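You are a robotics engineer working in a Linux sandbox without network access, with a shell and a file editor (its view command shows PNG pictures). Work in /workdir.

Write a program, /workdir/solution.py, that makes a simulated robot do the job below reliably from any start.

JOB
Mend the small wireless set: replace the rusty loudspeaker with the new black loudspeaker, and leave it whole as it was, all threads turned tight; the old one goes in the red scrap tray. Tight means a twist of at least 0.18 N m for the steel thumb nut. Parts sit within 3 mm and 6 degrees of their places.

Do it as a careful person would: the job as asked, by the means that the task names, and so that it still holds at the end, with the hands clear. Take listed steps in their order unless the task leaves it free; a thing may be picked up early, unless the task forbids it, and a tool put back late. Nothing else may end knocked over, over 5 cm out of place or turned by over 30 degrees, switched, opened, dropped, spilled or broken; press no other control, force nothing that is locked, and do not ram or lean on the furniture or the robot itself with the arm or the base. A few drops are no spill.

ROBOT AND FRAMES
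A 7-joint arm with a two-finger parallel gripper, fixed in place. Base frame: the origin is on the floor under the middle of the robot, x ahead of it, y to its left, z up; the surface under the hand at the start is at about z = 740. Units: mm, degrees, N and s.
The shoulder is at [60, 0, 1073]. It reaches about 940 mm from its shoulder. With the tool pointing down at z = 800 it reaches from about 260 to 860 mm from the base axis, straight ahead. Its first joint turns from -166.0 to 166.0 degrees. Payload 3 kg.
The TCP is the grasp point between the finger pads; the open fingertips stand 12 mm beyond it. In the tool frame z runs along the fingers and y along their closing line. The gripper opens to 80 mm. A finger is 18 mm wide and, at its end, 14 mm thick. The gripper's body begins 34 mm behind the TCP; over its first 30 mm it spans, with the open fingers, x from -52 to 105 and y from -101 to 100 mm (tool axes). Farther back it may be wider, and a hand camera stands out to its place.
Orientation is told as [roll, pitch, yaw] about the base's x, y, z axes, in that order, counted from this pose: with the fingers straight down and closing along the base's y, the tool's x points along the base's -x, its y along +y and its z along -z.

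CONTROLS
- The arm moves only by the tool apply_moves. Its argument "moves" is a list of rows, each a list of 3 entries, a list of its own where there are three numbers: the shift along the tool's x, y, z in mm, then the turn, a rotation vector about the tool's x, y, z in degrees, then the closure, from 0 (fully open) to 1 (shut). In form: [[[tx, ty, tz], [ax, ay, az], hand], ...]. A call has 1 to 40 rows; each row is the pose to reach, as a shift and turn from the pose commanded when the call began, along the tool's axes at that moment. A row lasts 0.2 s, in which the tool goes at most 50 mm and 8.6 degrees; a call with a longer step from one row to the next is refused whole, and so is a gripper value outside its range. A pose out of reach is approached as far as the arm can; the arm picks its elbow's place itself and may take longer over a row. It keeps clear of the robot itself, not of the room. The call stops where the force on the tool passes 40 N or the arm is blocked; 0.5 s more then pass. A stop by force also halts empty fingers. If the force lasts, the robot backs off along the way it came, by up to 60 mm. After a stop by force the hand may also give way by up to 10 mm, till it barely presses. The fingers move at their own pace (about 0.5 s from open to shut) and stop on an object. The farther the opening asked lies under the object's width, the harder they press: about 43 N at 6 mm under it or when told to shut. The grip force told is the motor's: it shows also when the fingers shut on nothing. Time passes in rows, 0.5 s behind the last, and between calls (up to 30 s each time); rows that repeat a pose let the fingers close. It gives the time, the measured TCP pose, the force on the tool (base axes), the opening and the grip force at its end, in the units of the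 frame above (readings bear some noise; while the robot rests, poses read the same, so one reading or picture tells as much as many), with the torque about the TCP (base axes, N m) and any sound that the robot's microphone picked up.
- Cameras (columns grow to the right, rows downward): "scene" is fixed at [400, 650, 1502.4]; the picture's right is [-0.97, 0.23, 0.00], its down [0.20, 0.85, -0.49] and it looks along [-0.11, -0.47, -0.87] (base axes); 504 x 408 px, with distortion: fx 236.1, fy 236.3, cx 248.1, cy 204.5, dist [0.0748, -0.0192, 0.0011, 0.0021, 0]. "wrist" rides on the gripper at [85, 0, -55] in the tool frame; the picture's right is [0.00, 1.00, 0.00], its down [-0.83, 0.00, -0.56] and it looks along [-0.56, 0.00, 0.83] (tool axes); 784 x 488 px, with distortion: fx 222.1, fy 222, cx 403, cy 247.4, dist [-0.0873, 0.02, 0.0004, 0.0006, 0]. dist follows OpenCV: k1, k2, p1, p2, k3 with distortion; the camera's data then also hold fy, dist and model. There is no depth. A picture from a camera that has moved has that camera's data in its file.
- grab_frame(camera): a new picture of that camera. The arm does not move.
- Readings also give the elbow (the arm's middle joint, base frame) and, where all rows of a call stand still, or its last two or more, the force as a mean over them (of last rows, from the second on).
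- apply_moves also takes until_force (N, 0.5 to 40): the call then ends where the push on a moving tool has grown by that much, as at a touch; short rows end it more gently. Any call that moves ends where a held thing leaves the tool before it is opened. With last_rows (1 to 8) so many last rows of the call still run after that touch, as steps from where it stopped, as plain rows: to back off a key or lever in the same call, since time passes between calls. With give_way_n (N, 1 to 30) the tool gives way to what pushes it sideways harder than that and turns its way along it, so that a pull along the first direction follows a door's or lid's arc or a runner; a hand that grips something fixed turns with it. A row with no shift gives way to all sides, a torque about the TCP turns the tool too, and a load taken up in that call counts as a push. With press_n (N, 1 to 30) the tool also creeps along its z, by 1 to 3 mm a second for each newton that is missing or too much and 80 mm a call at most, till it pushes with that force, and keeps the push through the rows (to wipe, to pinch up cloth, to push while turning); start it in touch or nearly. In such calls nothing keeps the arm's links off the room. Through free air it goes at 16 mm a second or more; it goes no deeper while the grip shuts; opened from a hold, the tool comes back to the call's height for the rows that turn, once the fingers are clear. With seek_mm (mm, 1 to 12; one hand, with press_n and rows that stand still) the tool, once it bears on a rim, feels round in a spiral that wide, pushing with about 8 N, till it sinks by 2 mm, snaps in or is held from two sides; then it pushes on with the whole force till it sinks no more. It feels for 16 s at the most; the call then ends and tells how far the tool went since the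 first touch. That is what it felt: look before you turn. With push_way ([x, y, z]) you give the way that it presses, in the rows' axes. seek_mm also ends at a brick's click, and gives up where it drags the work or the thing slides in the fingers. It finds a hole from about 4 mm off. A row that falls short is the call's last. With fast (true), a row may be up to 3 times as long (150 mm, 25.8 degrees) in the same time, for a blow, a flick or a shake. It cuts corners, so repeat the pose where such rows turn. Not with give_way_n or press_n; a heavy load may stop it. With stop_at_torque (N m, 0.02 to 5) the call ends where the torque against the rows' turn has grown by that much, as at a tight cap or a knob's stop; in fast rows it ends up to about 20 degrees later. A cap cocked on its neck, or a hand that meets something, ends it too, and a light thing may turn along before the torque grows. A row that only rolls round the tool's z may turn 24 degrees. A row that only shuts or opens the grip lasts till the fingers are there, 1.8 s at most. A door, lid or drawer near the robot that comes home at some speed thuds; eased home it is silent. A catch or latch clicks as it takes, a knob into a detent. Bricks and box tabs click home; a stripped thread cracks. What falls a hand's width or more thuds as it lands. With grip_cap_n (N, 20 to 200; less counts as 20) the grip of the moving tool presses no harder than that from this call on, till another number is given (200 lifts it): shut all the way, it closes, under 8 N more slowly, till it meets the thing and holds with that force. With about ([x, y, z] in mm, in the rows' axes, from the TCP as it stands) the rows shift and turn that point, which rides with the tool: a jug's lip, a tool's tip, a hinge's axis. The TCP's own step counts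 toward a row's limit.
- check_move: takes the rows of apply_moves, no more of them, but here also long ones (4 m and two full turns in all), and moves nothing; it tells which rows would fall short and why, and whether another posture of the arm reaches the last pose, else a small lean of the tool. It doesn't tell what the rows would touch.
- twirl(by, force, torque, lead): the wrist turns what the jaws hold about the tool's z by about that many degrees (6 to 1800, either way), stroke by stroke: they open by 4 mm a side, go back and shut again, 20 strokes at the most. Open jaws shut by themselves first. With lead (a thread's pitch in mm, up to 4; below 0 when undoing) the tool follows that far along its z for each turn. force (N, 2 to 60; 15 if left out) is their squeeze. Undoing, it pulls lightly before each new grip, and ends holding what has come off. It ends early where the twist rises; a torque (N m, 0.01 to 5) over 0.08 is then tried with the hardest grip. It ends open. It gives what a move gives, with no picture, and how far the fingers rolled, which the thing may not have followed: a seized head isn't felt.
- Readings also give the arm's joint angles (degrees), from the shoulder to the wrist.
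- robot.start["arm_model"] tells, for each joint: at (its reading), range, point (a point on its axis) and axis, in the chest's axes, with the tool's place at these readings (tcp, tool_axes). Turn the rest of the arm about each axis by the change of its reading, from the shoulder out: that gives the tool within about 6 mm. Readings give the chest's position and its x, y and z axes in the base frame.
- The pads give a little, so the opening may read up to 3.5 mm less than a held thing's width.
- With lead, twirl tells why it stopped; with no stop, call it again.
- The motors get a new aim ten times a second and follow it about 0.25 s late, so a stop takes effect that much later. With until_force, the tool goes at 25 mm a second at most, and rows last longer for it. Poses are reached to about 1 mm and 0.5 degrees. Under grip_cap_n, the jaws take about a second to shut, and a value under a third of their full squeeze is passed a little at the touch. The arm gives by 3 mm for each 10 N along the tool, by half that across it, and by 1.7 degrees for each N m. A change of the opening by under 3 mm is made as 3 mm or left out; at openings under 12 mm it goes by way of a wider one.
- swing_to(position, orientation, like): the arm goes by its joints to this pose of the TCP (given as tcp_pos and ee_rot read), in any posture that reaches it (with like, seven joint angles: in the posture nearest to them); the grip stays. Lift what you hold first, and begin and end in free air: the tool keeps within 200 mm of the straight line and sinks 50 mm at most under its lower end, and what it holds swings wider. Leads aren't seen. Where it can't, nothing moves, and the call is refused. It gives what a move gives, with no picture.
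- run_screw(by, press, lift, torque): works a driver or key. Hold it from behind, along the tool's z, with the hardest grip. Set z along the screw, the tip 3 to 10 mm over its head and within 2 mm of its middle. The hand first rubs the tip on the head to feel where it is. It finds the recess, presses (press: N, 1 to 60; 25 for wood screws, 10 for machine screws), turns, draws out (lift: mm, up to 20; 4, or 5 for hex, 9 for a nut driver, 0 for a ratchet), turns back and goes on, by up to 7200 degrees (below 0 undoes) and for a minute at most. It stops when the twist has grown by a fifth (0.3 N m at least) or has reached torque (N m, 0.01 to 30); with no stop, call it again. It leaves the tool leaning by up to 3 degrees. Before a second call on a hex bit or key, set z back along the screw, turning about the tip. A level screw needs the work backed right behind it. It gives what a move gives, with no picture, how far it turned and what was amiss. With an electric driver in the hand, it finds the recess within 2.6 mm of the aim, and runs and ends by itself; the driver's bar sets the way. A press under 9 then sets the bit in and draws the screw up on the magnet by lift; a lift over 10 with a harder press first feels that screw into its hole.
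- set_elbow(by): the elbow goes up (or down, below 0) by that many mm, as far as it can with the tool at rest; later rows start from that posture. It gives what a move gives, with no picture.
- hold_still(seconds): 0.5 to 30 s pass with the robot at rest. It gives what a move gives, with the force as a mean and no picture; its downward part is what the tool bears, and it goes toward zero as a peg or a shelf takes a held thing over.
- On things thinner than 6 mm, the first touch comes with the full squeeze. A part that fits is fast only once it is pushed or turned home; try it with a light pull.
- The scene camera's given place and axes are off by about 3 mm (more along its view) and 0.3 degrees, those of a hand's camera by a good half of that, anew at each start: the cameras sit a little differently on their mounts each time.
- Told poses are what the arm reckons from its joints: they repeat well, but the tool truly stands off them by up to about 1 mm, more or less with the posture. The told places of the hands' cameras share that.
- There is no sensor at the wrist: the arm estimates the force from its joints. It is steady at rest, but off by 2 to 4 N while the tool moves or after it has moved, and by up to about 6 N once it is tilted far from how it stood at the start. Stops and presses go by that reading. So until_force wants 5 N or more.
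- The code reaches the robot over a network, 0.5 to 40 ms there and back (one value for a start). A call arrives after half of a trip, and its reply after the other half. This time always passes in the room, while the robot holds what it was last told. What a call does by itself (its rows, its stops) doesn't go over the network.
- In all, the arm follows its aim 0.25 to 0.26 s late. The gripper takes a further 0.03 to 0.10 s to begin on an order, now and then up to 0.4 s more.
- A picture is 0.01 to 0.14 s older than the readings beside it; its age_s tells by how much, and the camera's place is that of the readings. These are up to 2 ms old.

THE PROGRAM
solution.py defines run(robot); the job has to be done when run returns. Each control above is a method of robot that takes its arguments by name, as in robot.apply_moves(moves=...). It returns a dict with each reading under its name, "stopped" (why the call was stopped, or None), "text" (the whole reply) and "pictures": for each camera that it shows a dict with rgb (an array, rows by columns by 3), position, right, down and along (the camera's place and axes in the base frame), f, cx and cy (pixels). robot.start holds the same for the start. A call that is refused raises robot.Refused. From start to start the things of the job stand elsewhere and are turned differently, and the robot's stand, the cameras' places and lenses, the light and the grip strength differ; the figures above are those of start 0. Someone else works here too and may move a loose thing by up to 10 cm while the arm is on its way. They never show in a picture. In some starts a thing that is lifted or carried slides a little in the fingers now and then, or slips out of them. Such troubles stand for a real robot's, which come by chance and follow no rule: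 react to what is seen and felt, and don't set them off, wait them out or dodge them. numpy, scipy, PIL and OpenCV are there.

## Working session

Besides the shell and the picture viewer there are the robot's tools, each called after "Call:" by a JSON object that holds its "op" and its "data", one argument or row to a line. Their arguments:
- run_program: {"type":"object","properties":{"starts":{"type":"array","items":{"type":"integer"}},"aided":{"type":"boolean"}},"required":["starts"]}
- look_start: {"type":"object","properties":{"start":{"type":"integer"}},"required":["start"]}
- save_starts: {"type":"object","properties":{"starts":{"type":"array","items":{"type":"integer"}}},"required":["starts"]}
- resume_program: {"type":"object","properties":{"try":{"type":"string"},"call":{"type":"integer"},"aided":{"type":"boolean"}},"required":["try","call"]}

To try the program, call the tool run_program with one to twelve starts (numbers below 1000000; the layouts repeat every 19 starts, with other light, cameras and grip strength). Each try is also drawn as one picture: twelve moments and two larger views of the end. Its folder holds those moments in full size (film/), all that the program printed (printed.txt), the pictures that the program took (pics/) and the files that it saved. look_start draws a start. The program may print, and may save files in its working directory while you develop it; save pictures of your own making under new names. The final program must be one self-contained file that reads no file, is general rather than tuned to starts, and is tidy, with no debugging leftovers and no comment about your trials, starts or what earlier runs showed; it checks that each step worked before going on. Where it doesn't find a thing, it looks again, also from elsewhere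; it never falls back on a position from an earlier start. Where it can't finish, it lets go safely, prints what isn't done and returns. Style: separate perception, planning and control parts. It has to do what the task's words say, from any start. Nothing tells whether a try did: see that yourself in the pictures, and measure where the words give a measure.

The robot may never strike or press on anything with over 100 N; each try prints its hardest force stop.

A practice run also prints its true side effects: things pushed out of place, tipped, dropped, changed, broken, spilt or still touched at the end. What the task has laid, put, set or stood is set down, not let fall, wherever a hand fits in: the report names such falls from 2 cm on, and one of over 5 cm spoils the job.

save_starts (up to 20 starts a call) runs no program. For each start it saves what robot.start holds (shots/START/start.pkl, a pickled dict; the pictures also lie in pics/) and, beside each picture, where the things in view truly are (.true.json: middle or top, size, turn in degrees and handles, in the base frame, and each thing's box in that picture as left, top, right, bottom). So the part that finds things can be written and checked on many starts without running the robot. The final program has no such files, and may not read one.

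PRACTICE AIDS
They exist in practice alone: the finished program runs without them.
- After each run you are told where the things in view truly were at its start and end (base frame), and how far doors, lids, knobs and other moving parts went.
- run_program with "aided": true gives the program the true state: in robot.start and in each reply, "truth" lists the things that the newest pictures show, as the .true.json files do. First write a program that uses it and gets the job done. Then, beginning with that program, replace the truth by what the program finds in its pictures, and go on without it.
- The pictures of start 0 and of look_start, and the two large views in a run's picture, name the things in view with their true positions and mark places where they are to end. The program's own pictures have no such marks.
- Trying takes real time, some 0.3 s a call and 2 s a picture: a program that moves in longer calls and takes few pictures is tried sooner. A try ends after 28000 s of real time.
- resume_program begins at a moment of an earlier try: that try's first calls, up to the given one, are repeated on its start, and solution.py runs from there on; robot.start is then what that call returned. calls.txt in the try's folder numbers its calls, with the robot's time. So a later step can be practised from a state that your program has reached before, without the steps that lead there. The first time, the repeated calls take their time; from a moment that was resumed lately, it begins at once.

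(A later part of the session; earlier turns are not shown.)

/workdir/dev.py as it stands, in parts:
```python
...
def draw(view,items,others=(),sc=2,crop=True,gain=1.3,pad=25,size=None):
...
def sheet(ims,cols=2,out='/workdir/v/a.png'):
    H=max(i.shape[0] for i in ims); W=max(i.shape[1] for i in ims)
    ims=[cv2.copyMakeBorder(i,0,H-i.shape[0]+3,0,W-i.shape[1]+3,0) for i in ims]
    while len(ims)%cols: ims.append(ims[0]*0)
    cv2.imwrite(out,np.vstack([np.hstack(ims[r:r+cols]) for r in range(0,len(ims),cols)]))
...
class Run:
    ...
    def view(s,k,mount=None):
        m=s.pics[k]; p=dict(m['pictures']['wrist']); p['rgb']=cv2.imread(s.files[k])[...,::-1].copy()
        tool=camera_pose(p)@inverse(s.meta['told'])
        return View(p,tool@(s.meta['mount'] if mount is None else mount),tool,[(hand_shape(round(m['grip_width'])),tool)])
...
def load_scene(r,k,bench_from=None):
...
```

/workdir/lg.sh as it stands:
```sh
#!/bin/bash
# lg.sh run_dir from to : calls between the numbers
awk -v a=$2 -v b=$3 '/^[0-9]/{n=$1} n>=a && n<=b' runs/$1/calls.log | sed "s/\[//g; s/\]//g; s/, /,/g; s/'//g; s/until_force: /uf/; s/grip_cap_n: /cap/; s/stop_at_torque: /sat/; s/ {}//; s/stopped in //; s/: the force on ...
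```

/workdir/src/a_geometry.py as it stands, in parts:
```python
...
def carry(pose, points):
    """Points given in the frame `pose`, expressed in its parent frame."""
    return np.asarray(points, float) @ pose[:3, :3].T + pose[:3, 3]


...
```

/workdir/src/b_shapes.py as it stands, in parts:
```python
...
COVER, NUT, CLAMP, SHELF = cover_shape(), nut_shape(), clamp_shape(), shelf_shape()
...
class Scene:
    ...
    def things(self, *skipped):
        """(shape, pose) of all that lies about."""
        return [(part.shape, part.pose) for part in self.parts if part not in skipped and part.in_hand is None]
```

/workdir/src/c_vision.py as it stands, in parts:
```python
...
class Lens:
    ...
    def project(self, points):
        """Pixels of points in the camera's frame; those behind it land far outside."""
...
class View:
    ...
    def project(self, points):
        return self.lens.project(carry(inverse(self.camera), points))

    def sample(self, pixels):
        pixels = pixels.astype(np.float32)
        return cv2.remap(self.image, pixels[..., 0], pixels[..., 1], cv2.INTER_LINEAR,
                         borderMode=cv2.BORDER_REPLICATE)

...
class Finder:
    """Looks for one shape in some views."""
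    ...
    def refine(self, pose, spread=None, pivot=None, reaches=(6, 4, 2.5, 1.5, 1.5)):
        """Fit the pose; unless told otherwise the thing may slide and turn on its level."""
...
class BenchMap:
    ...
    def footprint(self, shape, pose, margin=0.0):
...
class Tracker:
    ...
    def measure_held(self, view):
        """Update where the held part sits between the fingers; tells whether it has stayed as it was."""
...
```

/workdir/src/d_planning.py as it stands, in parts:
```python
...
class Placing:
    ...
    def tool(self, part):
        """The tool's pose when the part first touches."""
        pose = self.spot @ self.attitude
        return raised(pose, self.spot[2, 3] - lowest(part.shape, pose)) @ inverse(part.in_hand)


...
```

```bash
cd /workdir && cat dev.py; for s in 1 2 5 6 8 10 11 12 13; do echo "== $s"; awk '/FIT new/{f=1} f&&/INSERT/{g=1} g&&/FIT clamp/{exit} g' runs/028_start$s/steps.log | cut -c1-150 | tail -4; done
```

```text
import json,pickle,glob,sys,time
exec(''.join(open(f).read() for f in sorted(glob.glob('/workdir/src/[a-d]_*.py'))))
np.set_printoptions(suppress=True, precision=2, linewidth=200)
def loadpic(path):
    c=json.load(open(path[:-4]+'.json')); c['rgb']=cv2.imread(path)[...,::-1].copy(); return c
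_st=pickle.load(open('/workdir/shots/14/start.pkl','rb'))
M14=inverse(tool_frame(_st['tcp_pos'],*_st['ee_rot'][::-1]))@camera_pose(_st['pictures']['wrist'])
def old(name,width=80,fix=np.zeros(6)):
    r,n=name.split('/'); p=loadpic(f'/workdir/runs/{r}_start14/pics/{n}_wrist.png'); cam=camera_pose(p); tool=cam@inverse(M14)
    return View(p,cam@motion(fix),tool,[(hand_shape(width),tool)])
def draw(view,items,others=(),sc=2,crop=True,gain=1.3,pad=25,size=None):
    P=[]
    for shape,pose in items:
        t=Trace(view,shape,pose,1.5,others); px=view.project(carry(pose,t.points)); m=t.misses(view.lens,inverse(view.camera)@pose)
        P+=[(p,(0,255,0) if abs(e)<.7 and tr>.5 else (0,0,255)) for p,e,tr in zip(px,m,t.trust)]
    im=np.clip(view.image[...,::-1]*gain,0,255).astype(np.uint8); lo=np.zeros(2,int); hi=view.lens.size
    if crop and P:
        A=np.array([p for p,_ in P]); lo=np.maximum(A.min(0)-pad,0).astype(int); hi=np.minimum(A.max(0)+pad,hi).astype(int)
    if size: sc=min(size/(hi-lo))
    im=cv2.resize(im[lo[1]:hi[1],lo[0]:hi[0]],None,fx=sc,fy=sc,interpolation=cv2.INTER_CUBIC)
    for p,c in P: cv2.circle(im,tuple((((p-lo+.5)*sc-.5)*8).astype(int)),8,c,-1,cv2.LINE_AA,3)
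    return im
def sheet(ims,cols=2,out='/workdir/v/a.png'):
    H=max(i.shape[0] for i in ims); W=max(i.shape[1] for i in ims)
    ims=[cv2.copyMakeBorder(i,0,H-i.shape[0]+3,0,W-i.shape[1]+3,0) for i in ims]
    while len(ims)%cols: ims.append(ims[0]*0)
    cv2.imwrite(out,np.vstack([np.hstack(ims[r:r+cols]) for r in range(0,len(ims),cols)]))
def dims(make,D,keys,obs,spread=(5,5,0,0,0,5),it=4,mount=None):
    """obs: list of (views,pose,others). joint fit of dims and poses (and mount)."""
    D=dict(D); obs=[list(o) for o in obs]; spread=np.array(spread,float); fr=np.flatnonzero(spread)
    from scipy.optimize import least_squares
    fix=np.zeros(6)
    for reach in [5,3,2]+[1.5]*it:
        sh=make(D); T=[]
        for k,(views,pose,others) in enumerate(obs):
            for v in views:
                t=Trace(v,sh,pose,reach,others); eye=carry(inverse(pose),v.eye)
                G=[]
                for key in keys:
                    s2=make({**D,key:D[key]+1e-5}); hid=Shape.hides; Shape.hides=lambda s,e,p,g:np.zeros(len(p),bool)
                    a=sh.outline(eye)[:,:3]; b=s2.outline(eye)[:,:3]; Shape.hides=hid
                    if len(a)!=len(b): G.append(t.points*0); continue
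                    idx=np.argmin(np.linalg.norm(t.points[:,None]-a[None],axis=2),1); G.append((b-a)[idx]/1e-5)
                T.append((k,v,t,np.array(G).reshape(len(keys),len(t.points),3)))
        n=len(keys)
        def f(x):
            r=[]
            for k,v,t,G in T:
                tw=np.zeros(6); tw[fr]=x[n+6+k*len(fr):n+6+(k+1)*len(fr)]
                P=carry(inverse(v.camera@motion(x[n:n+6] if mount else np.zeros(6)))@obs[k][1]@motion(tw),t.points+np.tensordot(x[:n],G,1))
                r.append(((v.lens.project(P)-t.found)*t.normals).sum(1)*np.sqrt(t.trust*t.weight/6))
            return np.concatenate(r+[x*0.01])
        s=least_squares(f,np.zeros(n+6+len(fr)*len(obs)),loss='cauchy',f_scale=.25*reach); x=s.x
        for i,key in enumerate(keys): D[key]+=x[i]
        for k in range(len(obs)):
            tw=np.zeros(6); tw[fr]=x[n+6+k*len(fr):n+6+(k+1)*len(fr)]; obs[k][1]=obs[k][1]@motion(tw)
        if mount:
            for v in {id(v):v for _,v,_,_ in T}.values(): v.camera=v.camera@motion(x[n:n+6])
            fix=twist_of(motion(fix)@motion(x[n:n+6]))
    print({k:round(float(D[k]),2) for k in keys},'med',round(np.median(abs(s.fun)),3),'fix',fix if mount else '')
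    for o in obs: print('   ',o[1][:3,3],round(yaw_of(o[1]),2),round(tilt_of(o[1]),2))
    return D,[o[1] for o in obs],fix

class Run:
    def __init__(s,n,st="*"):
        s.dir=glob.glob(f'/workdir/runs/{int(n):03d}_start{st}')[0]; s.meta=pickle.load(open(s.dir+'/meta.pkl','rb')); s.pics=s.meta['pics']
        s.files=[f for f in sorted(glob.glob(s.dir+'/pics/*_wrist.png'),key=lambda f:int(f.split('/')[-1].split('_')[0]))][-len(s.pics):]
        s.palette=Palette(np.ones((1,3))); b=[p['bench'] for p in s.pics if p['bench'] is not None]
        if b: s.palette.bench=b[0]
        else: s.palette=None
    def view(s,k,mount=None):
        m=s.pics[k]; p=dict(m['pictures']['wrist']); p['rgb']=cv2.imread(s.files[k])[...,::-1].copy()
        tool=camera_pose(p)@inverse(s.meta['told'])
        return View(p,tool@(s.meta['mount'] if mount is None else mount),tool,[(hand_shape(round(m['grip_width'])),tool)])
    def truth(s,k,name=''): return [t for t in s.pics[k].get('truth',[]) if name in t['name']]
    def show(s,ks,cols=2,sc=1,out='/workdir/v/a.png'):
        ims=[]
        for k in ks:
            im=cv2.resize(cv2.imread(s.files[k]),None,fx=sc,fy=sc,interpolation=cv2.INTER_AREA); cv2.putText(im,str(k),(5,20),0,.7,(0,255,255),2); ims.append(im)
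        sheet(ims,cols,out)

def load_scene(r,k,bench_from=None):
    sc=Scene(); sh={'cabinet':CABINET,'back cover':COVER,'thumb nut':NUT,'new loudspeaker':NEW_SPEAKER,'old loudspeaker':OLD_SPEAKER,'scrap tray':TRAY,'shelf':SHELF,'clamp':CLAMP}
    for p in r.pics[k]['parts']:
        q=sc.add(p[0],sh[p[0]],p[1]); q.in_hand=p[2]; q.seated=p[3]
        if len(p)>4: q.astray,q.seat=p[4],p[5]
        elif q.seated: q.seat=inverse(sc.parts[0].pose)@q.pose
    g=lambda n:next((p for p in sc.parts if p.name==n),None)
    sc.cabinet,sc.cover,sc.tray=g('cabinet'),g('back cover'),g('scrap tray')
    try:
        b=BenchMap.__new__(BenchMap); b.__dict__.update(pickle.load(open(r.dir+'/bench.pkl','rb')))
        b.points=np.stack(np.broadcast_arrays(*np.meshgrid(b.AXIS,b.AXIS),TABLE),axis=-1); sc.bench=b
    except FileNotFoundError:
        sc.bench=BenchMap([r.view(i) for i in range(3)],r.palette,[(p.shape,p.pose) for p in sc.parts if p.kind in('cabinet','tray') or p.name[:3]=='new'])
    t=Tracker(sc); t.palette=r.palette
    return sc,t,Planner(sc,Kinematics(r.meta['start']))
== 1
[286 t481 p54]  held new loudspeaker 0.67/12 [-0.97  0.54 48.21] d [ 0.2  0.4  0.3  0.2 -0.1 -0.5] w 51.2 err[1.2 0.2 0.6] dyaw0.3 tilt0.1/0
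[286 t481 p54]   cab+ 0.33/1 [612.12 246.24] 86.63 err[1.1 0.6 0. ] dyaw-
[292 t486 p54]  settle [ 0.25 -0.45  0.48]
[296 t491 p55]  seat new loudspeaker True 0.74/1 [-1.13  0.43  0.   -0.04  0.16  0.  ] err[ 0.6  0.3 -0. ] dyaw-0.4 tilt0.2/0
== 2
[282 t468 p53]  held new loudspeaker 0.67/12 [-0.26  0.53 49.08] d [ 0.2 -0.5  0.2 -0.2 -0.1  1. ] w 51.1 err[-0.7  1.1  0.6] dyaw0.5 tilt0.3/0
[282 t468 p53]   cab+ 0.24/1 [652.01 246.77] -81.6 err[-0.9  0.8  0. ] dy
[286 t471 p53]  settle [ 0.09 -0.    1.05]
[290 t476 p54]  seat new loudspeaker True 0.84/1 [-0.63  1.31  0.    0.18  0.22 -0.  ] err[-0.9  0.5 -0. ] dyaw0.9 tilt0.3/0
== 5
[285 t487 p53]  held new loudspeaker 0.74/12 [-1.17 -0.46 48.79] d [ 0.2  0.4  0.2  0.2 -0.1  1. ] w 51.1 err[0.9 1.1 0.9] dyaw0.3 tilt0.2/0
[285 t487 p53]   cab+ 0.53/1 [765.02 229.7 ] -67.23 err[0.6 1.  0. ] dyaw-
[287 t489 p53]  settle [0.1  0.11 0.1 ]
[291 t494 p54]  seat new loudspeaker True 0.69/1 [ 1.02  1.48  0.    0.2  -0.03 -0.  ] err[ 1.7  0.3 -0. ] dyaw0.3 tilt0.2/0
== 6
[282 t469 p53]  held new loudspeaker 0.61/12 [-1.78  0.18 48.21] d [ 0.  -0.2  0.3  0.  -0.  -0.5] w 51.0 err[-1.1 -0.2  0.1] dyaw0.4 tilt0.3/1
[282 t469 p53]   cab+ 0.42/1 [768.88 210.85] -66.1 err[-0.5  0.   0. ] dy
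[286 t472 p53]  settle [ 0.11 -0.27 -0.04]
[290 t477 p54]  seat new loudspeaker True 0.73/1 [-0.11  0.79  0.   -0.05  0.03  0.  ] err[-0.4  0.3 -0. ] dyaw-0.1 tilt0.1/0
== 8
[289 t475 p55]  held new loudspeaker 0.70/12 [-0.52  0.12 48.64] d [-0.3 -0.5  0.2 -0.3  0.1  0.5] w 51.0 err[-0.8 -0.4  0.5] dyaw0.1 tilt0.5/0
[289 t475 p55]   cab+ 0.39/1 [549.07 224.15] -49.15 err[-0.2 -0.4  0. ] dy
[295 t480 p55]  settle [-0.52  0.2  -0.02]
[299 t485 p56]  seat new loudspeaker True 0.68/1 [-0.19 -0.66  0.   -0.5   0.7   0.  ] err[-1.2 -0.2 -0. ] dyaw-0.7 tilt0.9/0
== 10
[284 t469 p54]  held new loudspeaker 0.63/12 [-1.76  0.17 47.96] d [-0.4 -0.6 -0.1 -0.4  0.3  0.5] w 51.2 err[0.1 1.  0.8] dyaw0.9 tilt0.4/1
[284 t469 p54]   cab+ 0.36/1 [631.69 227.46] 70.75 err[1.1 0.7 0. ] dyaw-
[290 t474 p54]  settle [0.49 0.04 0.2 ]
[294 t479 p55]  seat new loudspeaker True 0.65/1 [-1.31  0.44  0.   -0.67  0.88 -0.  ] err[ 0.7  0.1 -0. ] dyaw0.7 tilt1.1/0
== 11
[282 t460 p53]  held new loudspeaker 0.69/12 [-2.1  -0.5  49.52] d [ 0.1  0.1  0.   0.1 -0.   1. ] w 51.0 err[ 0.1 -1.3 -0.6] dyaw-0.1 tilt0.4/0
[282 t460 p53]   cab+ 0.04/1 [712.38 163.  ] -3.08 err[ 1. -1.  0.] dyaw-
[288 t465 p53]  settle [-0.3   0.12  0.23]
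[292 t471 p54]  seat new loudspeaker True 0.72/1 [-1.02 -0.96  0.   -0.08  0.04  0.  ] err[ 0.3 -1.9 -0. ] dyaw-0.6 tilt0.1/0
== 12
[278 t463 p53]  held new loudspeaker 0.66/12 [-2.66 -0.51 47.6 ] d [ 0.2 -0.4  1.   0.2  0.1  1. ] w 51.2 err[ 0.3 -1.6  0.1] dyaw1.0 tilt0.2/0
[278 t463 p53]   cab+ 0.31/1 [543.83 190.2 ] -44.6 err[ 0.9 -0.7  0. ] dy
[284 t468 p53]  settle [ 0.49 -0.01  0.13]
[288 t474 p54]  seat new loudspeaker True 0.80/1 [ 0.92 -0.71  0.   -0.27  0.09  0.  ] err[ 0.1 -1.9 -0. ] dyaw0.9 tilt0.3/0
== 13
[284 t472 p55]  held new loudspeaker 0.70/12 [-1.07 -0.32 48.98] d [-0.2 -0.4  0.1 -0.2  0.1  1. ] w 51.3 err[ 0.9 -2.1  0.8] dyaw0.5 tilt0.3/0
[284 t472 p55]   cab+ 0.44/1 [654.21 395.78] 9.55 err[ 0.4 -2.1  0. ] dy
[286 t474 p55]  settle [-0.01 -0.21 -0.29]
[290 t480 p56]  seat new loudspeaker True 0.75/1 [-0.27 -0.5   0.   -0.27 -0.27  0.  ] err[ 0.9 -2.7 -0. ] dyaw0.0 tilt0.4/0
```

```bash
cd /workdir && grep -n "TAKE old" -A12 runs/028_start16/steps.log | cut -c1-120 | head -20; python3 -c "
from dev import *
r=Run(28,16)
ims=[]
for k in (44,52):
    v=r.view(k); sc,t,p=load_scene(r,k)
    c=v.project(carry(sc.cabinet.pose,(0,0,10))).astype(int)
    im=cv2.imread(r.files[k]); x0=max(c[0]-130,0); y0=max(c[1]-110,0)
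    ims.append(cv2.resize(np.clip(im[y0:y0+220,x0:x0+260]*1.4,0,255).astype(np.uint8),None,fx=2.6,fy=2.6,interpolation=cv2.INTER_CUBIC))
sheet(ims,2)
"
```

```text
79:[244 t396 p41] TAKE old loudspeaker
80-[247 t400 p42]   cab True 0.91/5 [613.26 334.01] -75.02 err[-0.5 -0.8  0. ] dy
81-[247 t400 p42]  seat old loudspeaker True 0.73/1 [-0.73  0.09  0.   -0.32  0.83 -0.  ] err[ 0.4 -0.6 -0. ] dyaw1.0 ti
82-[249 t402 p43]   cab True 0.79/5 [613.08 334.36] -75.04 err[-0.7 -0.5  0. ] dy
83-[249 t402 p43]  seat old loudspeaker True 0.73/1 [ 0.03  0.55  0.   -0.21 -0.08 -0.  ] err[ 0.7 -0.5 -0. ] dyaw1.0 ti
84-[254 t414 p44]  held old loudspeaker 0.66/12 [-1.33 -0.42 47.46] d [ 0.5 -0.3  1.   1.5  0.6  1. ] w 51.5 err[-0.4 -0
85-[254 t414 p44] LAY_IN_TRAY 
86-[257 t423 p45]  held old loudspeaker 0.66/12 [-1.37 -0.44 47.44] d [-0.   0.   0.   0.1  0.   0.5] w 51.5 err[0.5 0.4
87-[257 t423 p45]  loose scrap tray True 0.87/5 [540.04 700.53 740.  ] err[0.  1.5 0.2] dyaw0.3 tilt0.0/0
88-[259 t430 p45]  lower True [535.3  692.99 744.  ] tilt 15 dz -3.9
89-[263 t435 p46]  loose old loudspeaker True 0.77/13 [534.55 692.32 744.  ] err[-0.4 -0.7  0. ] dyaw5.5 tilt0.0/0
90-[264 t435 p47]  loose scrap tray True 0.86/5 [540.13 699.59 740.  ] err[0.1 0.6 0.2] dyaw0.1 tilt0.0/0
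91-[264 t435 p47] FIT new loudspeaker
```

View /workdir/v/a.png

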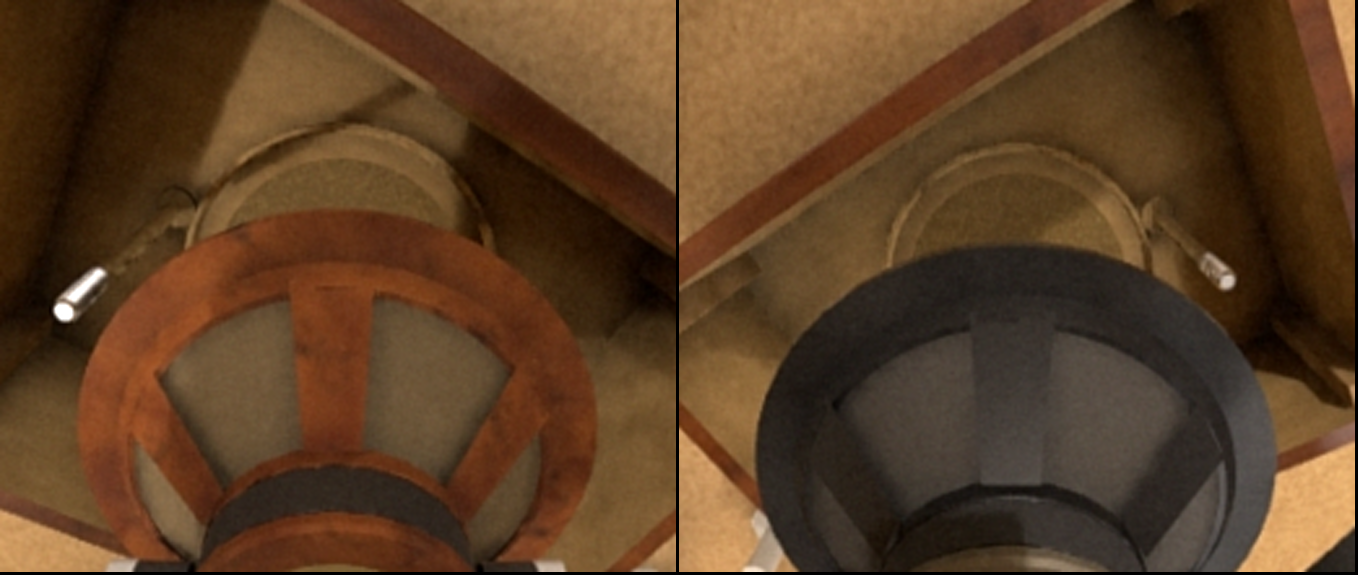

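```bash
cd /workdir && ./lg.sh 028_start8 191 199 170; echo; ./lg.sh 028_start10 168 175 170; echo; sed -n '/t6[12][0-9] p8/,/t80/p' runs/028_start11/steps.log | cut -c1-170 | head -50; ls shots | tr '\n' ' '
```

```text
191 apply 16 {uf14} t313.1 549.1,224.4,892.2 -1.9,0.4,131.2 F-0.7,0.5,-1.3 T-0.11,-0.02,-0.21 w9.8 J24,13,1,131,0,33,-106 
192 grab_ 0 t313.1 549.1,224.4,892.2 -1.9,0.4,131.2 F-0.7,0.5,-1.3 T-0.11,-0.02,-0.21 w9.8 J24,13,1,131,0,33,-106 
 # held shelf 0.92/1 0.64 0.43 22.44 d 0.9 -0.5 -0.3 -0.1 0.1 0.1 w 9.8 err-0.6 -0.7 0.8 dyaw0.0 tilt2.1/2
 # PARK 
193 apply 19 t317.6 188.9,498.9,805.7 0.0,0.4,86.1 F-1.5,0.2,-1.3 T-0.08,-0.13,-0.04 w9.8 J63,24,11,133,-11,24,-3 
194 grab_ 0 t317.6 188.9,498.9,805.7 0.0,0.4,86.1 F-1.5,0.2,-1.3 T-0.08,-0.13,-0.04 w9.8 J63,24,11,133,-11,24,-3 
 # held shelf 0.90/1 0.61 0.4 22.39 d -0. 0. 0. 0. 0. 0. w 9.8 err-1. 0.3 0.4 dyaw-0.0 tilt0.1/0
195 apply 10 {uf8} t319.8 189.6,498.8,781.5 -0.1,-0.1,85.9 F-0.6,0.9,-0.1 T-0.02,-0.22,-0.14 w9.8 J64,27,10,133,-12,21,-2 row 8 TOUCH
196 apply 4 t321.1 190.0,501.3,821.7 0.1,1.3,86.0 F0.2,-0.7,-2.6 T0.1,-0.11,-0.05 w9.8 J62,22,12,132,-10,28,-3 
 # !lower False 190. 500. 740. tilt 0 dz 59.3
197 apply 37 t329.2 771.3,-168.7,813.2 -0.5,0.9,40.6 F1.0,-1.1,-1.3 T-0.01,0.05,-0.02 w9.8 J-4,52,-12,79,11,50,-59 
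198 grab_ 0 t329.2 771.3,-168.7,813.2 -0.5,0.9,40.6 F1.0,-1.1,-1.3 T-0.01,0.05,-0.02 w9.8 J-4,52,-12,79,11,50,-59 
 # !slid shelf 0.98/12 -3.51 0.38 21.23 d -4.1 0. 1.1 -0. 11.9 0.1 w 9.8 err-0.8 -0.1 0.8 dyaw-0.3 tilt11.4/11
199 apply 12 t332.6 771.3,-168.3,812.4 -0.5,13.0,40.5 F0.4,-1.1,-2.2 T0.13,0.06,-0.05 w9.8 J-1,57,-15,69,2,63,-52 

168 grab_ 0 t278.8 632.2,226.8,887.7 -0.1,0.2,160.3 F2.3,1.1,-0.2 T-0.12,0.41,-0.01 w20.8 J19,25,3,113,-2,42,-137 
 # held back cover 0.97/1 -1.34 0.13 19.58 d -0.1 1.1 0.1 0.1 0. 0. w 20.8 err 1.1 -0.1 0.2 dyaw-0.4 tilt0.1/0
 # PARK 
169 apply 24 t284.4 120.5,540.8,802.0 -0.1,0.2,40.4 F1.3,1.0,-1.2 T-0.05,0.08,0.08 w20.8 J80,27,3,128,-3,26,45 
170 grab_ 0 t284.4 120.5,540.8,802.0 -0.1,0.2,40.4 F1.3,1.0,-1.2 T-0.05,0.08,0.08 w20.8 J80,27,3,128,-3,26,45 
 # held back cover 0.97/1 -1.34 0.14 19.59 d -0. 0. -0. -0. -0. 0. w 20.8 err0.4 0.5 0.6 dyaw-0.3 tilt0.1/0
171 apply 10 {uf8} t286.5 120.3,540.8,778.1 -0.2,-0.2,40.0 F1.4,-1.4,1.2 T0.0,0.17,0.12 w20.8 J82,30,1,127,-2,23,45 row 8 TOUCH
172 apply 4 t287.9 119.5,539.1,819.1 -0.2,0.5,40.0 F0.7,0.0,-0.9 T-0.07,0.11,-0.01 w20.8 J81,24,2,128,-2,28,45 
 # !lower False 120. 540. 740. tilt 0 dz 59.5
173 apply 33 t295.2 700.6,-31.6,806.1 0.1,0.7,99.7 F-0.4,0.1,-0.4 T0.02,-0.01,0.11 w20.8 J6,38,-9,106,8,37,-108 
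174 grab_ 0 t295.2 700.6,-31.6,806.1 0.1,0.7,99.7 F-0.4,0.1,-0.4 T0.02,-0.01,0.11 w20.8 J6,38,-9,106,8,37,-108 
 # !slid back cover 0.97/20 -4.93 0.55 19.43 d -0.4 3.6 0.1 11.2 1.2 1.1 w 20.8 err0.8 0.3 0.9 dyaw0.3 tilt10.8/11
175 apply 12 t298.9 700.6,-31.3,807.0 -1.3,11.5,98.7 F0.2,0.2,-1.2 T0.05,0.14,0.12 w20.8 J13,38,-15,108,-4,32,-94 

[405 t613 p80]  loose thumb nut True 0.83/5 [698.68 -60.87 740.  ] err[-0.3 -0.9  0.5] dyaw0.0 tilt0.0/0
[410 t619 p81]  held thumb nut 0.81/1 [-0.65 -0.41 14.27] d [ 0.2  0.5 -0.1 -0.6 -0.3 -0. ] w 24.8 err[-0.5 -1.3  0.5] dyaw0.0 tilt0.8/0
[410 t619 p81] INSERT 
[412 t622 p82] !slid thumb nut 0.57/12 [-6.38 -0.65 22.02] d [-2.5  5.2 -7.7 -9.1 -4.8  0. ] w 24.8 err[-0.1  5.7 -8.3] dyaw0.0 tilt10.3/1
[412 t622 p82]   cab True 0.99/10 [712.09 162.59] -3.07 err[-0.3 -1.4  0. ] dy
[414 t625 p83] !slid thumb nut 0.53/12 [-8.21 -0.46 29.73] d [ -1.7   2.8  -7.2 -16.7  -8.7   0. ] w 24.8 err[ -0.9  13.2 -14.5] dyaw0.0 tilt19.0/11
[414 t625 p83]   cab True 0.99/10 [711.92 162.88] -3.07 err[-0.4 -1.1  0. ] dy
[416 t627 p84]  held thumb nut 0.15/12 [-8.21 -0.46 29.73] d [0. 0. 0. 0. 0. 0.] w 24.8 err[-1.9 16.3 -8.9] dyaw0.0 tilt0.1/30
[416 t627 p84]   cab True 0.98/10 [711.64 163.87] -3.26 err[-0.7 -0.1  0. ] dy
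[418 t629 p85]  held thumb nut 0.30/12 [-8.21 -0.46 29.73] d [0. 0. 0. 0. 0. 0.] w 24.8 err[-1.5 16.8 -9.8] dyaw0.0 tilt0.2/30
[418 t629 p85]   cab+ 0.86/1 [711.59 164.63] -3.07 err[-0.8  0.6  0. ] dy
[424 t633 p85]  settle [ 0.29 -0.58  0.03]
[429 t640 p86]  seat thumb nut False 0.09/3 [   0.35   -0.45 -100.      0.      0.    -20.23] err[  -1.    15.  -100.5] dyaw0.0 tilt0.0/0
[429 t640 p86]  loose thumb nut True 0.92/45 [640.83 151.52 840.  ] err[-0.2 -1.5 -0.5] dyaw0.0 tilt0.0/0
[429 t640 p86] !TROUBLE the thumb nut does not sit right [641.9, 145.5, 944.9]
[429 t640 p86] REGROUP thumb nut
[430 t648 p86] SEARCH thumb nut
[433 t652 p87]   cab True 0.99/10 [711.93 162.13] -3.19 err[-0.4 -1.9  0. ] dy
[433 t652 p87]  seat thumb nut False 0.16/3 [  1.6  -14.55   0.     0.     0.   -20.11] err[-0.2 -1.5 -0.5] dyaw0.0 tilt0.0/0
[433 t652 p87]  loose thumb nut True 0.83/45 [641.27 151.2  840.  ] err[ 0.3 -1.8 -0.5] dyaw0.0 tilt0.0/0
[433 t652 p87] FASTEN thumb nut
[433 t652 p87] FIT thumb nut
[433 t652 p87] TAKE thumb nut
[436 t669 p88]  seat thumb nut False 0.17/3 [  2.06 -14.85   0.     0.     0.   -20.11] err[ 0.3 -1.8 -0.5] dyaw0.0 tilt0.0/0
[436 t669 p88]  loose thumb nut True 0.88/45 [641.43 151.85 840.  ] err[ 0.4 -1.1 -0.5] dyaw0.0 tilt0.0/0
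[438 t677 p89]  seat thumb nut False 0.12/3 [  2.18 -14.19   0.     0.     0.   -20.11] err[ 0.4 -1.1 -0.5] dyaw0.0 tilt0.0/0
[438 t677 p89]  loose thumb nut True 0.92/45 [641.39 152.29 840.  ] err[ 0.4 -0.7 -0.5] dyaw0.0 tilt0.0/0
[442 t693 p89] !shut missed 29.6
[446 t697 p90]  seat thumb nut False 0.15/3 [  2.12 -13.75   0.     0.     0.   -20.11] err[ 1.4  1.3 -0.5] dyaw0.0 tilt0.0/0
[446 t697 p90]  loose thumb nut True 0.83/45 [640.29 149.92 840.  ] err[ 0.3 -1.1 -0.5] dyaw0.0 tilt0.0/0
[448 t704 p91]  seat thumb nut False 0.11/3 [  1.15 -16.17   0.     0.     0.   -20.11] err[ 0.3 -1.1 -0.5] dyaw0.0 tilt0.0/0
[448 t704 p91]  loose thumb nut True 0.87/45 [640.41 150.34 840.  ] err[ 0.4 -0.7 -0.5] dyaw0.0 tilt0.0/0
[453 t722 p91] !shut missed 30.2
[457 t726 p92]  seat thumb nut False 0.05/3 [  1.25 -15.75   0.     0.     0.   -20.11] err[ 0.4  1.3 -0.5] dyaw0.0 tilt0.0/0
[457 t726 p92]  loose thumb nut True 0.90/45 [640.2  147.91 840.  ] err[ 0.2 -1.1 -0.5] dyaw0.0 tilt0.0/0
[459 t733 p93]  seat thumb nut False 0.09/3 [  1.18 -18.19   0.     0.     0.   -20.11] err[ 0.2 -1.1 -0.5] dyaw0.0 tilt0.0/0
[459 t733 p93]  loose thumb nut True 0.85/45 [640.27 148.16 840.  ] err[ 0.3 -0.8 -0.5] dyaw0.0 tilt0.0/0
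[464 t751 p93] !shut missed 30.2
[468 t754 p94]  seat thumb nut False 0.04/3 [  1.23 -17.94   0.     0.     0.   -20.11] err[ 0.3  2.2 -0.5] dyaw0.0 tilt0.0/0
[468 t754 p94]  loose thumb nut True 0.82/45 [640.43 145.09 840.  ] err[ 0.4 -0.9 -0.5] dyaw0.0 tilt0.0/0
[470 t762 p95]  seat thumb nut False 0.06/3 [  1.56 -20.99   0.     0.     0.   -20.11] err[ 0.4 -0.9 -0.5] dyaw0.0 tilt0.0/0
[470 t762 p95]  loose thumb nut True 0.92/45 [640.23 145.88 840.  ] err[ 0.2 -0.1 -0.5] dyaw0.0 tilt0.0/0
[475 t779 p95] !shut missed 28.6
[479 t783 p96]  seat thumb nut False 0.05/3 [  1.31 -20.21   0.     0.     0.   -20.11] err[-0.8  0.9 -0.5] dyaw0.0 tilt0.0/0
[479 t783 p96]  loose thumb nut True 0.88/45 [640.64 143.57 840.  ] err[-0.4 -1.4 -0.5] dyaw0.0 tilt0.0/0
[481 t792 p97]  seat thumb nut False 0.05/3 [  1.85 -22.5    0.     0.     0.   -20.11] err[-0.4 -1.4 -0.5] dyaw0.0 tilt0.0/0
[481 t792 p97]  loose thumb nut True 0.92/45 [640.8  144.06 840.  ] err[-0.2 -0.9 -0.5] dyaw0.0 tilt0.0/0
[487 t807 p98]  held thumb nut 0.83/1 [ 0.15 -0.29 13.69] d [ 0.1 -0.6  0.  -0.2  0.1  0. ] w 24.6 err[ 0.2 -0.1  0.1] dyaw0.0 tilt0.2/0
0 1 10 11 12 13 14 15 16 17 18 2 3 4 5 6 7 8 9 
```

```bash
cd /workdir && python3 -c "
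from dev import *
ims=[]
for n,k in ((8,28),(10,22)):
    r=Run(28,n); v=r.view(k); ims.append(cv2.imread(r.files[k]))
    sc,t,p=load_scene(r,k); b=sc.bench
    im=np.zeros((*b.bare.shape,3),np.uint8); im[b.bare]=(120,170,200); im[b.mat]=(60,160,60)
    c=((b.clutter[:,:2]+1000)/5).astype(int); im[c[:,1],c[:,0]]=(0,0,255)
    for s,P in sc.things(): im[b.footprint(s,P)]=(255,255,255)
    q=((v.tool[:2,3]+1000)/5).astype(int); cv2.circle(im,tuple(q.tolist()),4,(255,0,0),-1)
    ims.append(cv2.resize(im[120:400,160:400][::-1],None,fx=1.74,fy=1.74,interpolation=0))
sheet(ims,2)
"
```

```text
(no output)
```

View /workdir/v/a.png

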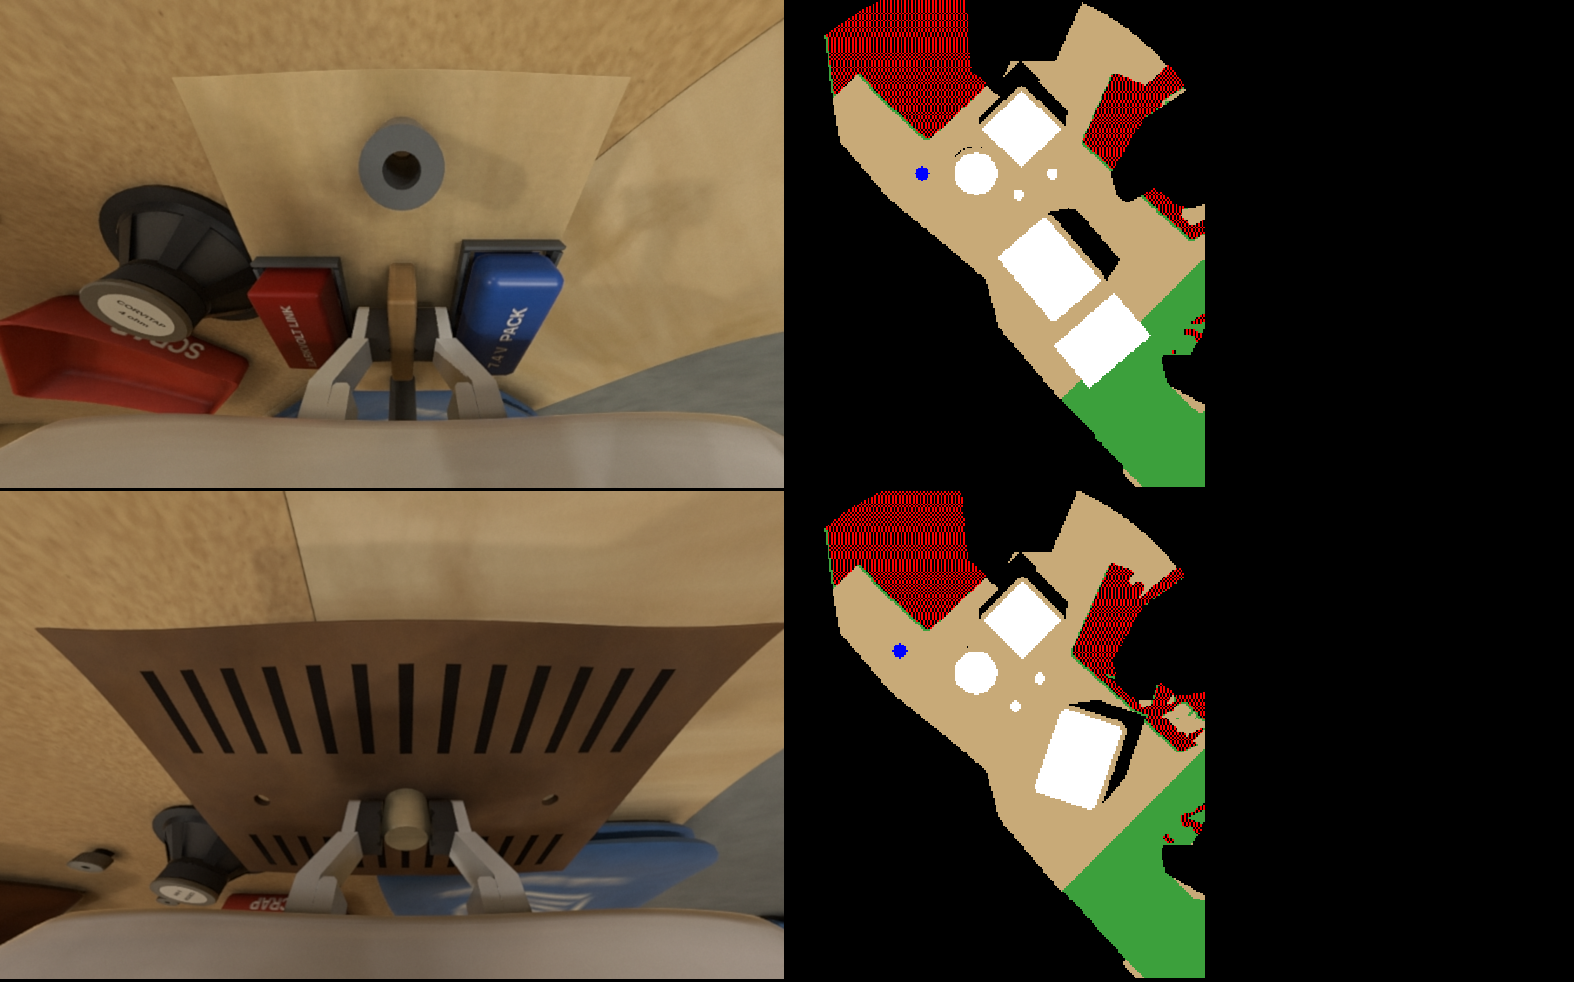

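```bash
cd /workdir && python3 -c "
from dev import *
ims=[]
for n in (8,16):
    r=Run(28,n)
    ims.append(cv2.imread(r.files[0]))
    f=sorted(glob.glob(r.dir+'/pics/*scene.png'))[0]; ims.append(cv2.resize(cv2.imread(f),None,fx=1.2,fy=1.2))
sheet(ims,2)
"
```

```text
(no output)
```

View /workdir/v/a.png

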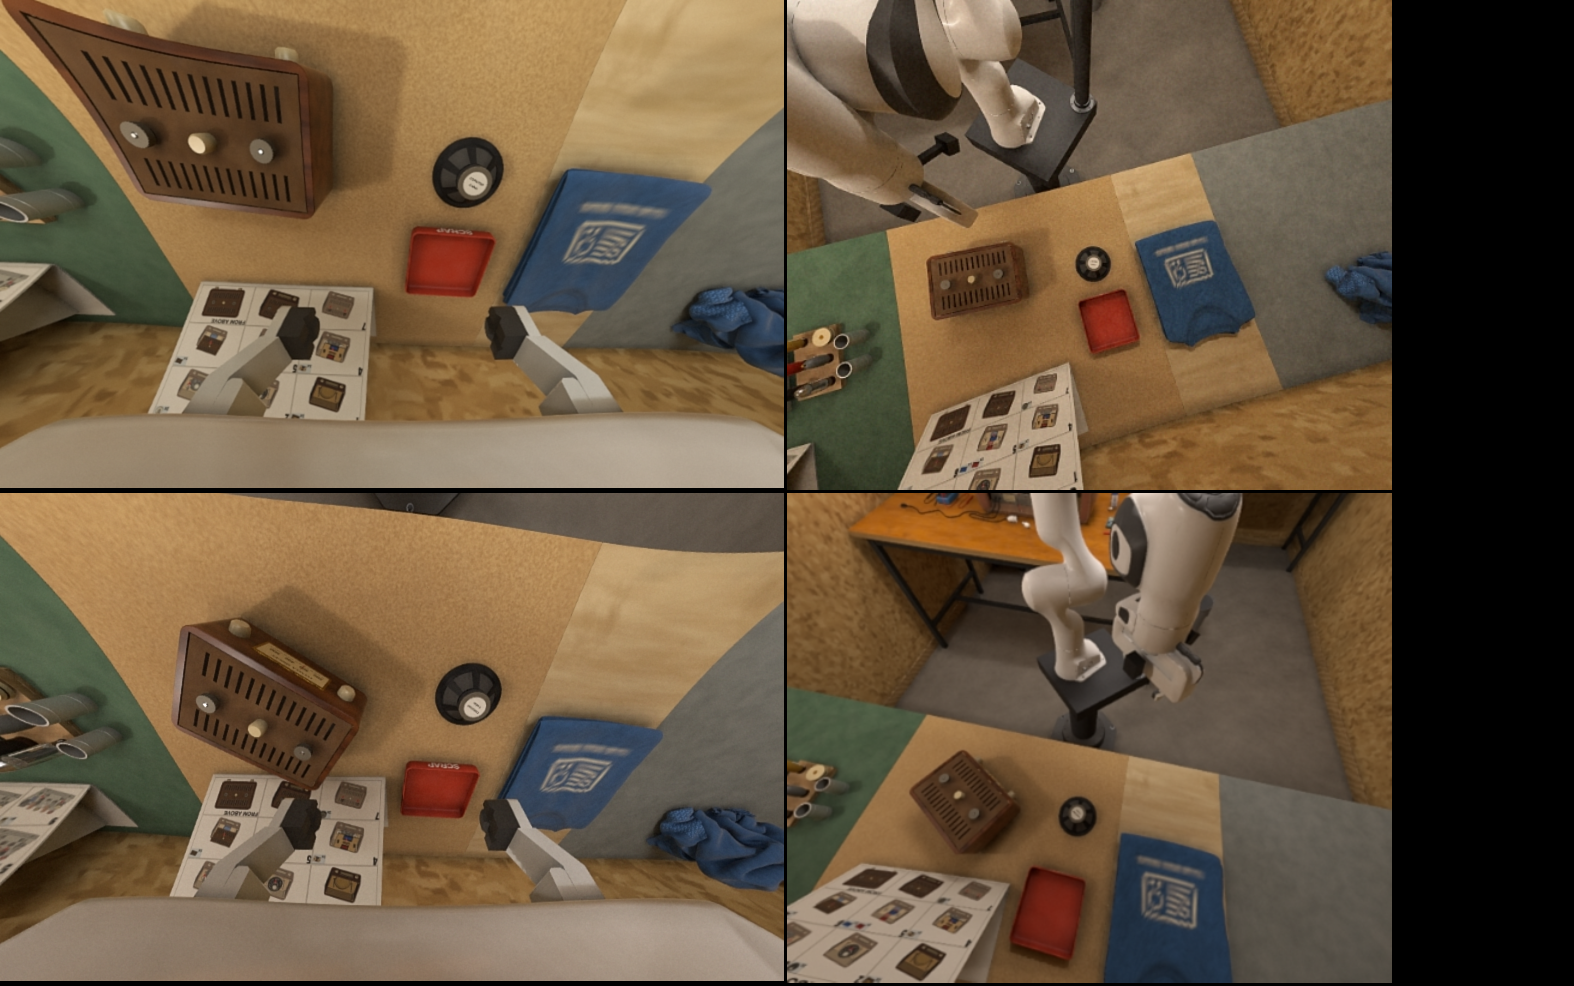

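```bash
cd /workdir && python3 -c "
from dev import *
ims=[]
for n,k in ((8,28),(10,22)):
    r=Run(28,n); v=r.view(k)
    T={}
    for i in range(len(r.pics)):
        for t in r.pics[i]['truth']:
            if 'shirt' in t['name']: T[(t['name'],tuple(t.get('centre',())))]=t
    for t in T.values(): print(n,{a:b for a,b in t.items() if a!='box'})
    sc,t,p=load_scene(r,k); b=sc.bench
    im=np.zeros((*b.bare.shape,3),np.uint8); im[b.bare]=(120,170,200); im[b.mat]=(60,160,60)
    c=((b.clutter[:,:2]+1000)/5).astype(int); im[c[:,1],c[:,0]]=(0,0,255)
    h=sc.held; im[b.footprint(h.shape,v.tool@h.in_hand)]=(255,0,0)
    top=v.sample(v.project(b.points))[...,::-1].astype(np.uint8)
    v0=r.view(0); top0=v0.sample(v0.project(b.points))[...,::-1].astype(np.uint8)
    top0[b.footprint(h.shape,v.tool@h.in_hand)]//=2
    for x in (im,top0): ims.append(cv2.resize(x[260:400,180:320][::-1],None,fx=2.7,fy=2.7,interpolation=0))
sheet(ims,4)
"
```

```text
8 {'name': 'folded blue t-shirt', 'centre': [237.0, 814.0, 769.0], 'size': [286.0, 372.0, 20.0], 'yaw': -44.0, 'tilt': 0, 'foot_top_z': [756.0, 781.0]}
8 {'name': 'folded blue t-shirt', 'centre': [240.0, 822.0, 749.0], 'size': [286.0, 372.0, 20.0], 'yaw': -46.0, 'tilt': 0, 'foot_top_z': [736.0, 762.0]}
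8 {'name': 'folded blue t-shirt', 'centre': [238.0, 814.0, 769.0], 'size': [286.0, 372.0, 20.0], 'yaw': -44.0, 'tilt': 0, 'foot_top_z': [756.0, 781.0]}
10 {'name': 'folded blue t-shirt', 'centre': [237.0, 814.0, 769.0], 'size': [286.0, 372.0, 20.0], 'yaw': -44.0, 'tilt': 0, 'foot_top_z': [756.0, 781.0]}
10 {'name': 'folded blue t-shirt', 'centre': [240.0, 822.0, 749.0], 'size': [286.0, 372.0, 20.0], 'yaw': -46.0, 'tilt': 0, 'foot_top_z': [736.0, 762.0]}
```

View /workdir/v/a.png

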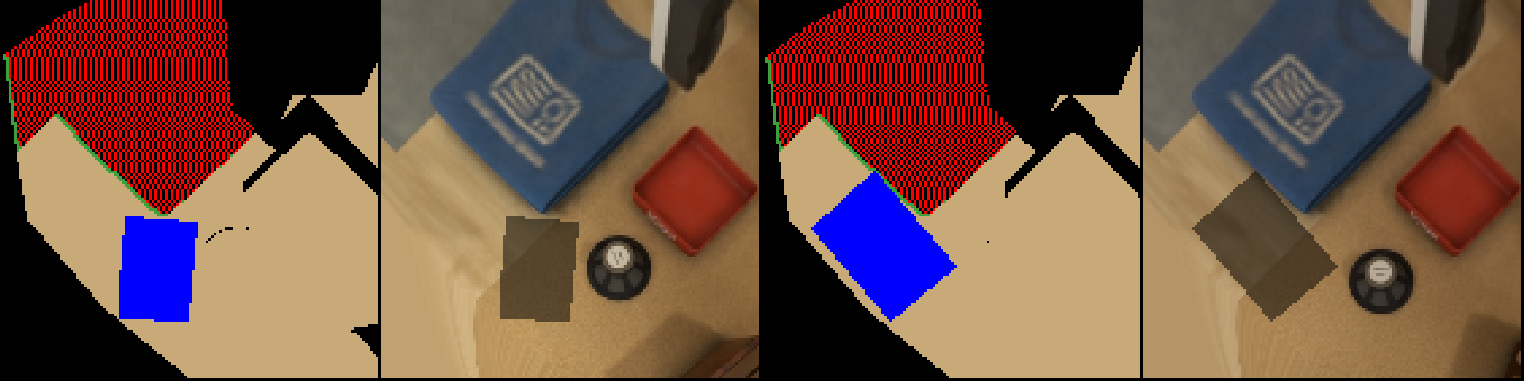

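```bash
cd /workdir && python3 -c "
from dev import *
r=Run(28,11); ims=[]
for k in (81,82):
    v=r.view(k); sc,t,p=load_scene(r,k); h=sc.held
    true=r.pics[82]['parts']; ih=[q[2] for q in true if q[2] is not None][0]
    s=Finder([v],NUT,t.palette).refine(v.tool@ih,(2,.5,.4,.3,.7,0)); print(s.rating)
    ims.append(draw(v,[(NUT,s.pose)],pad=45,size=480))
    if k==82:
        t.measure_held(v); ims.append(draw(v,[(NUT,v.tool@h.in_hand)],pad=45,size=480))
sheet(ims,3)
"
```

```text
0.8122983577802929
0.5062358524087467
```

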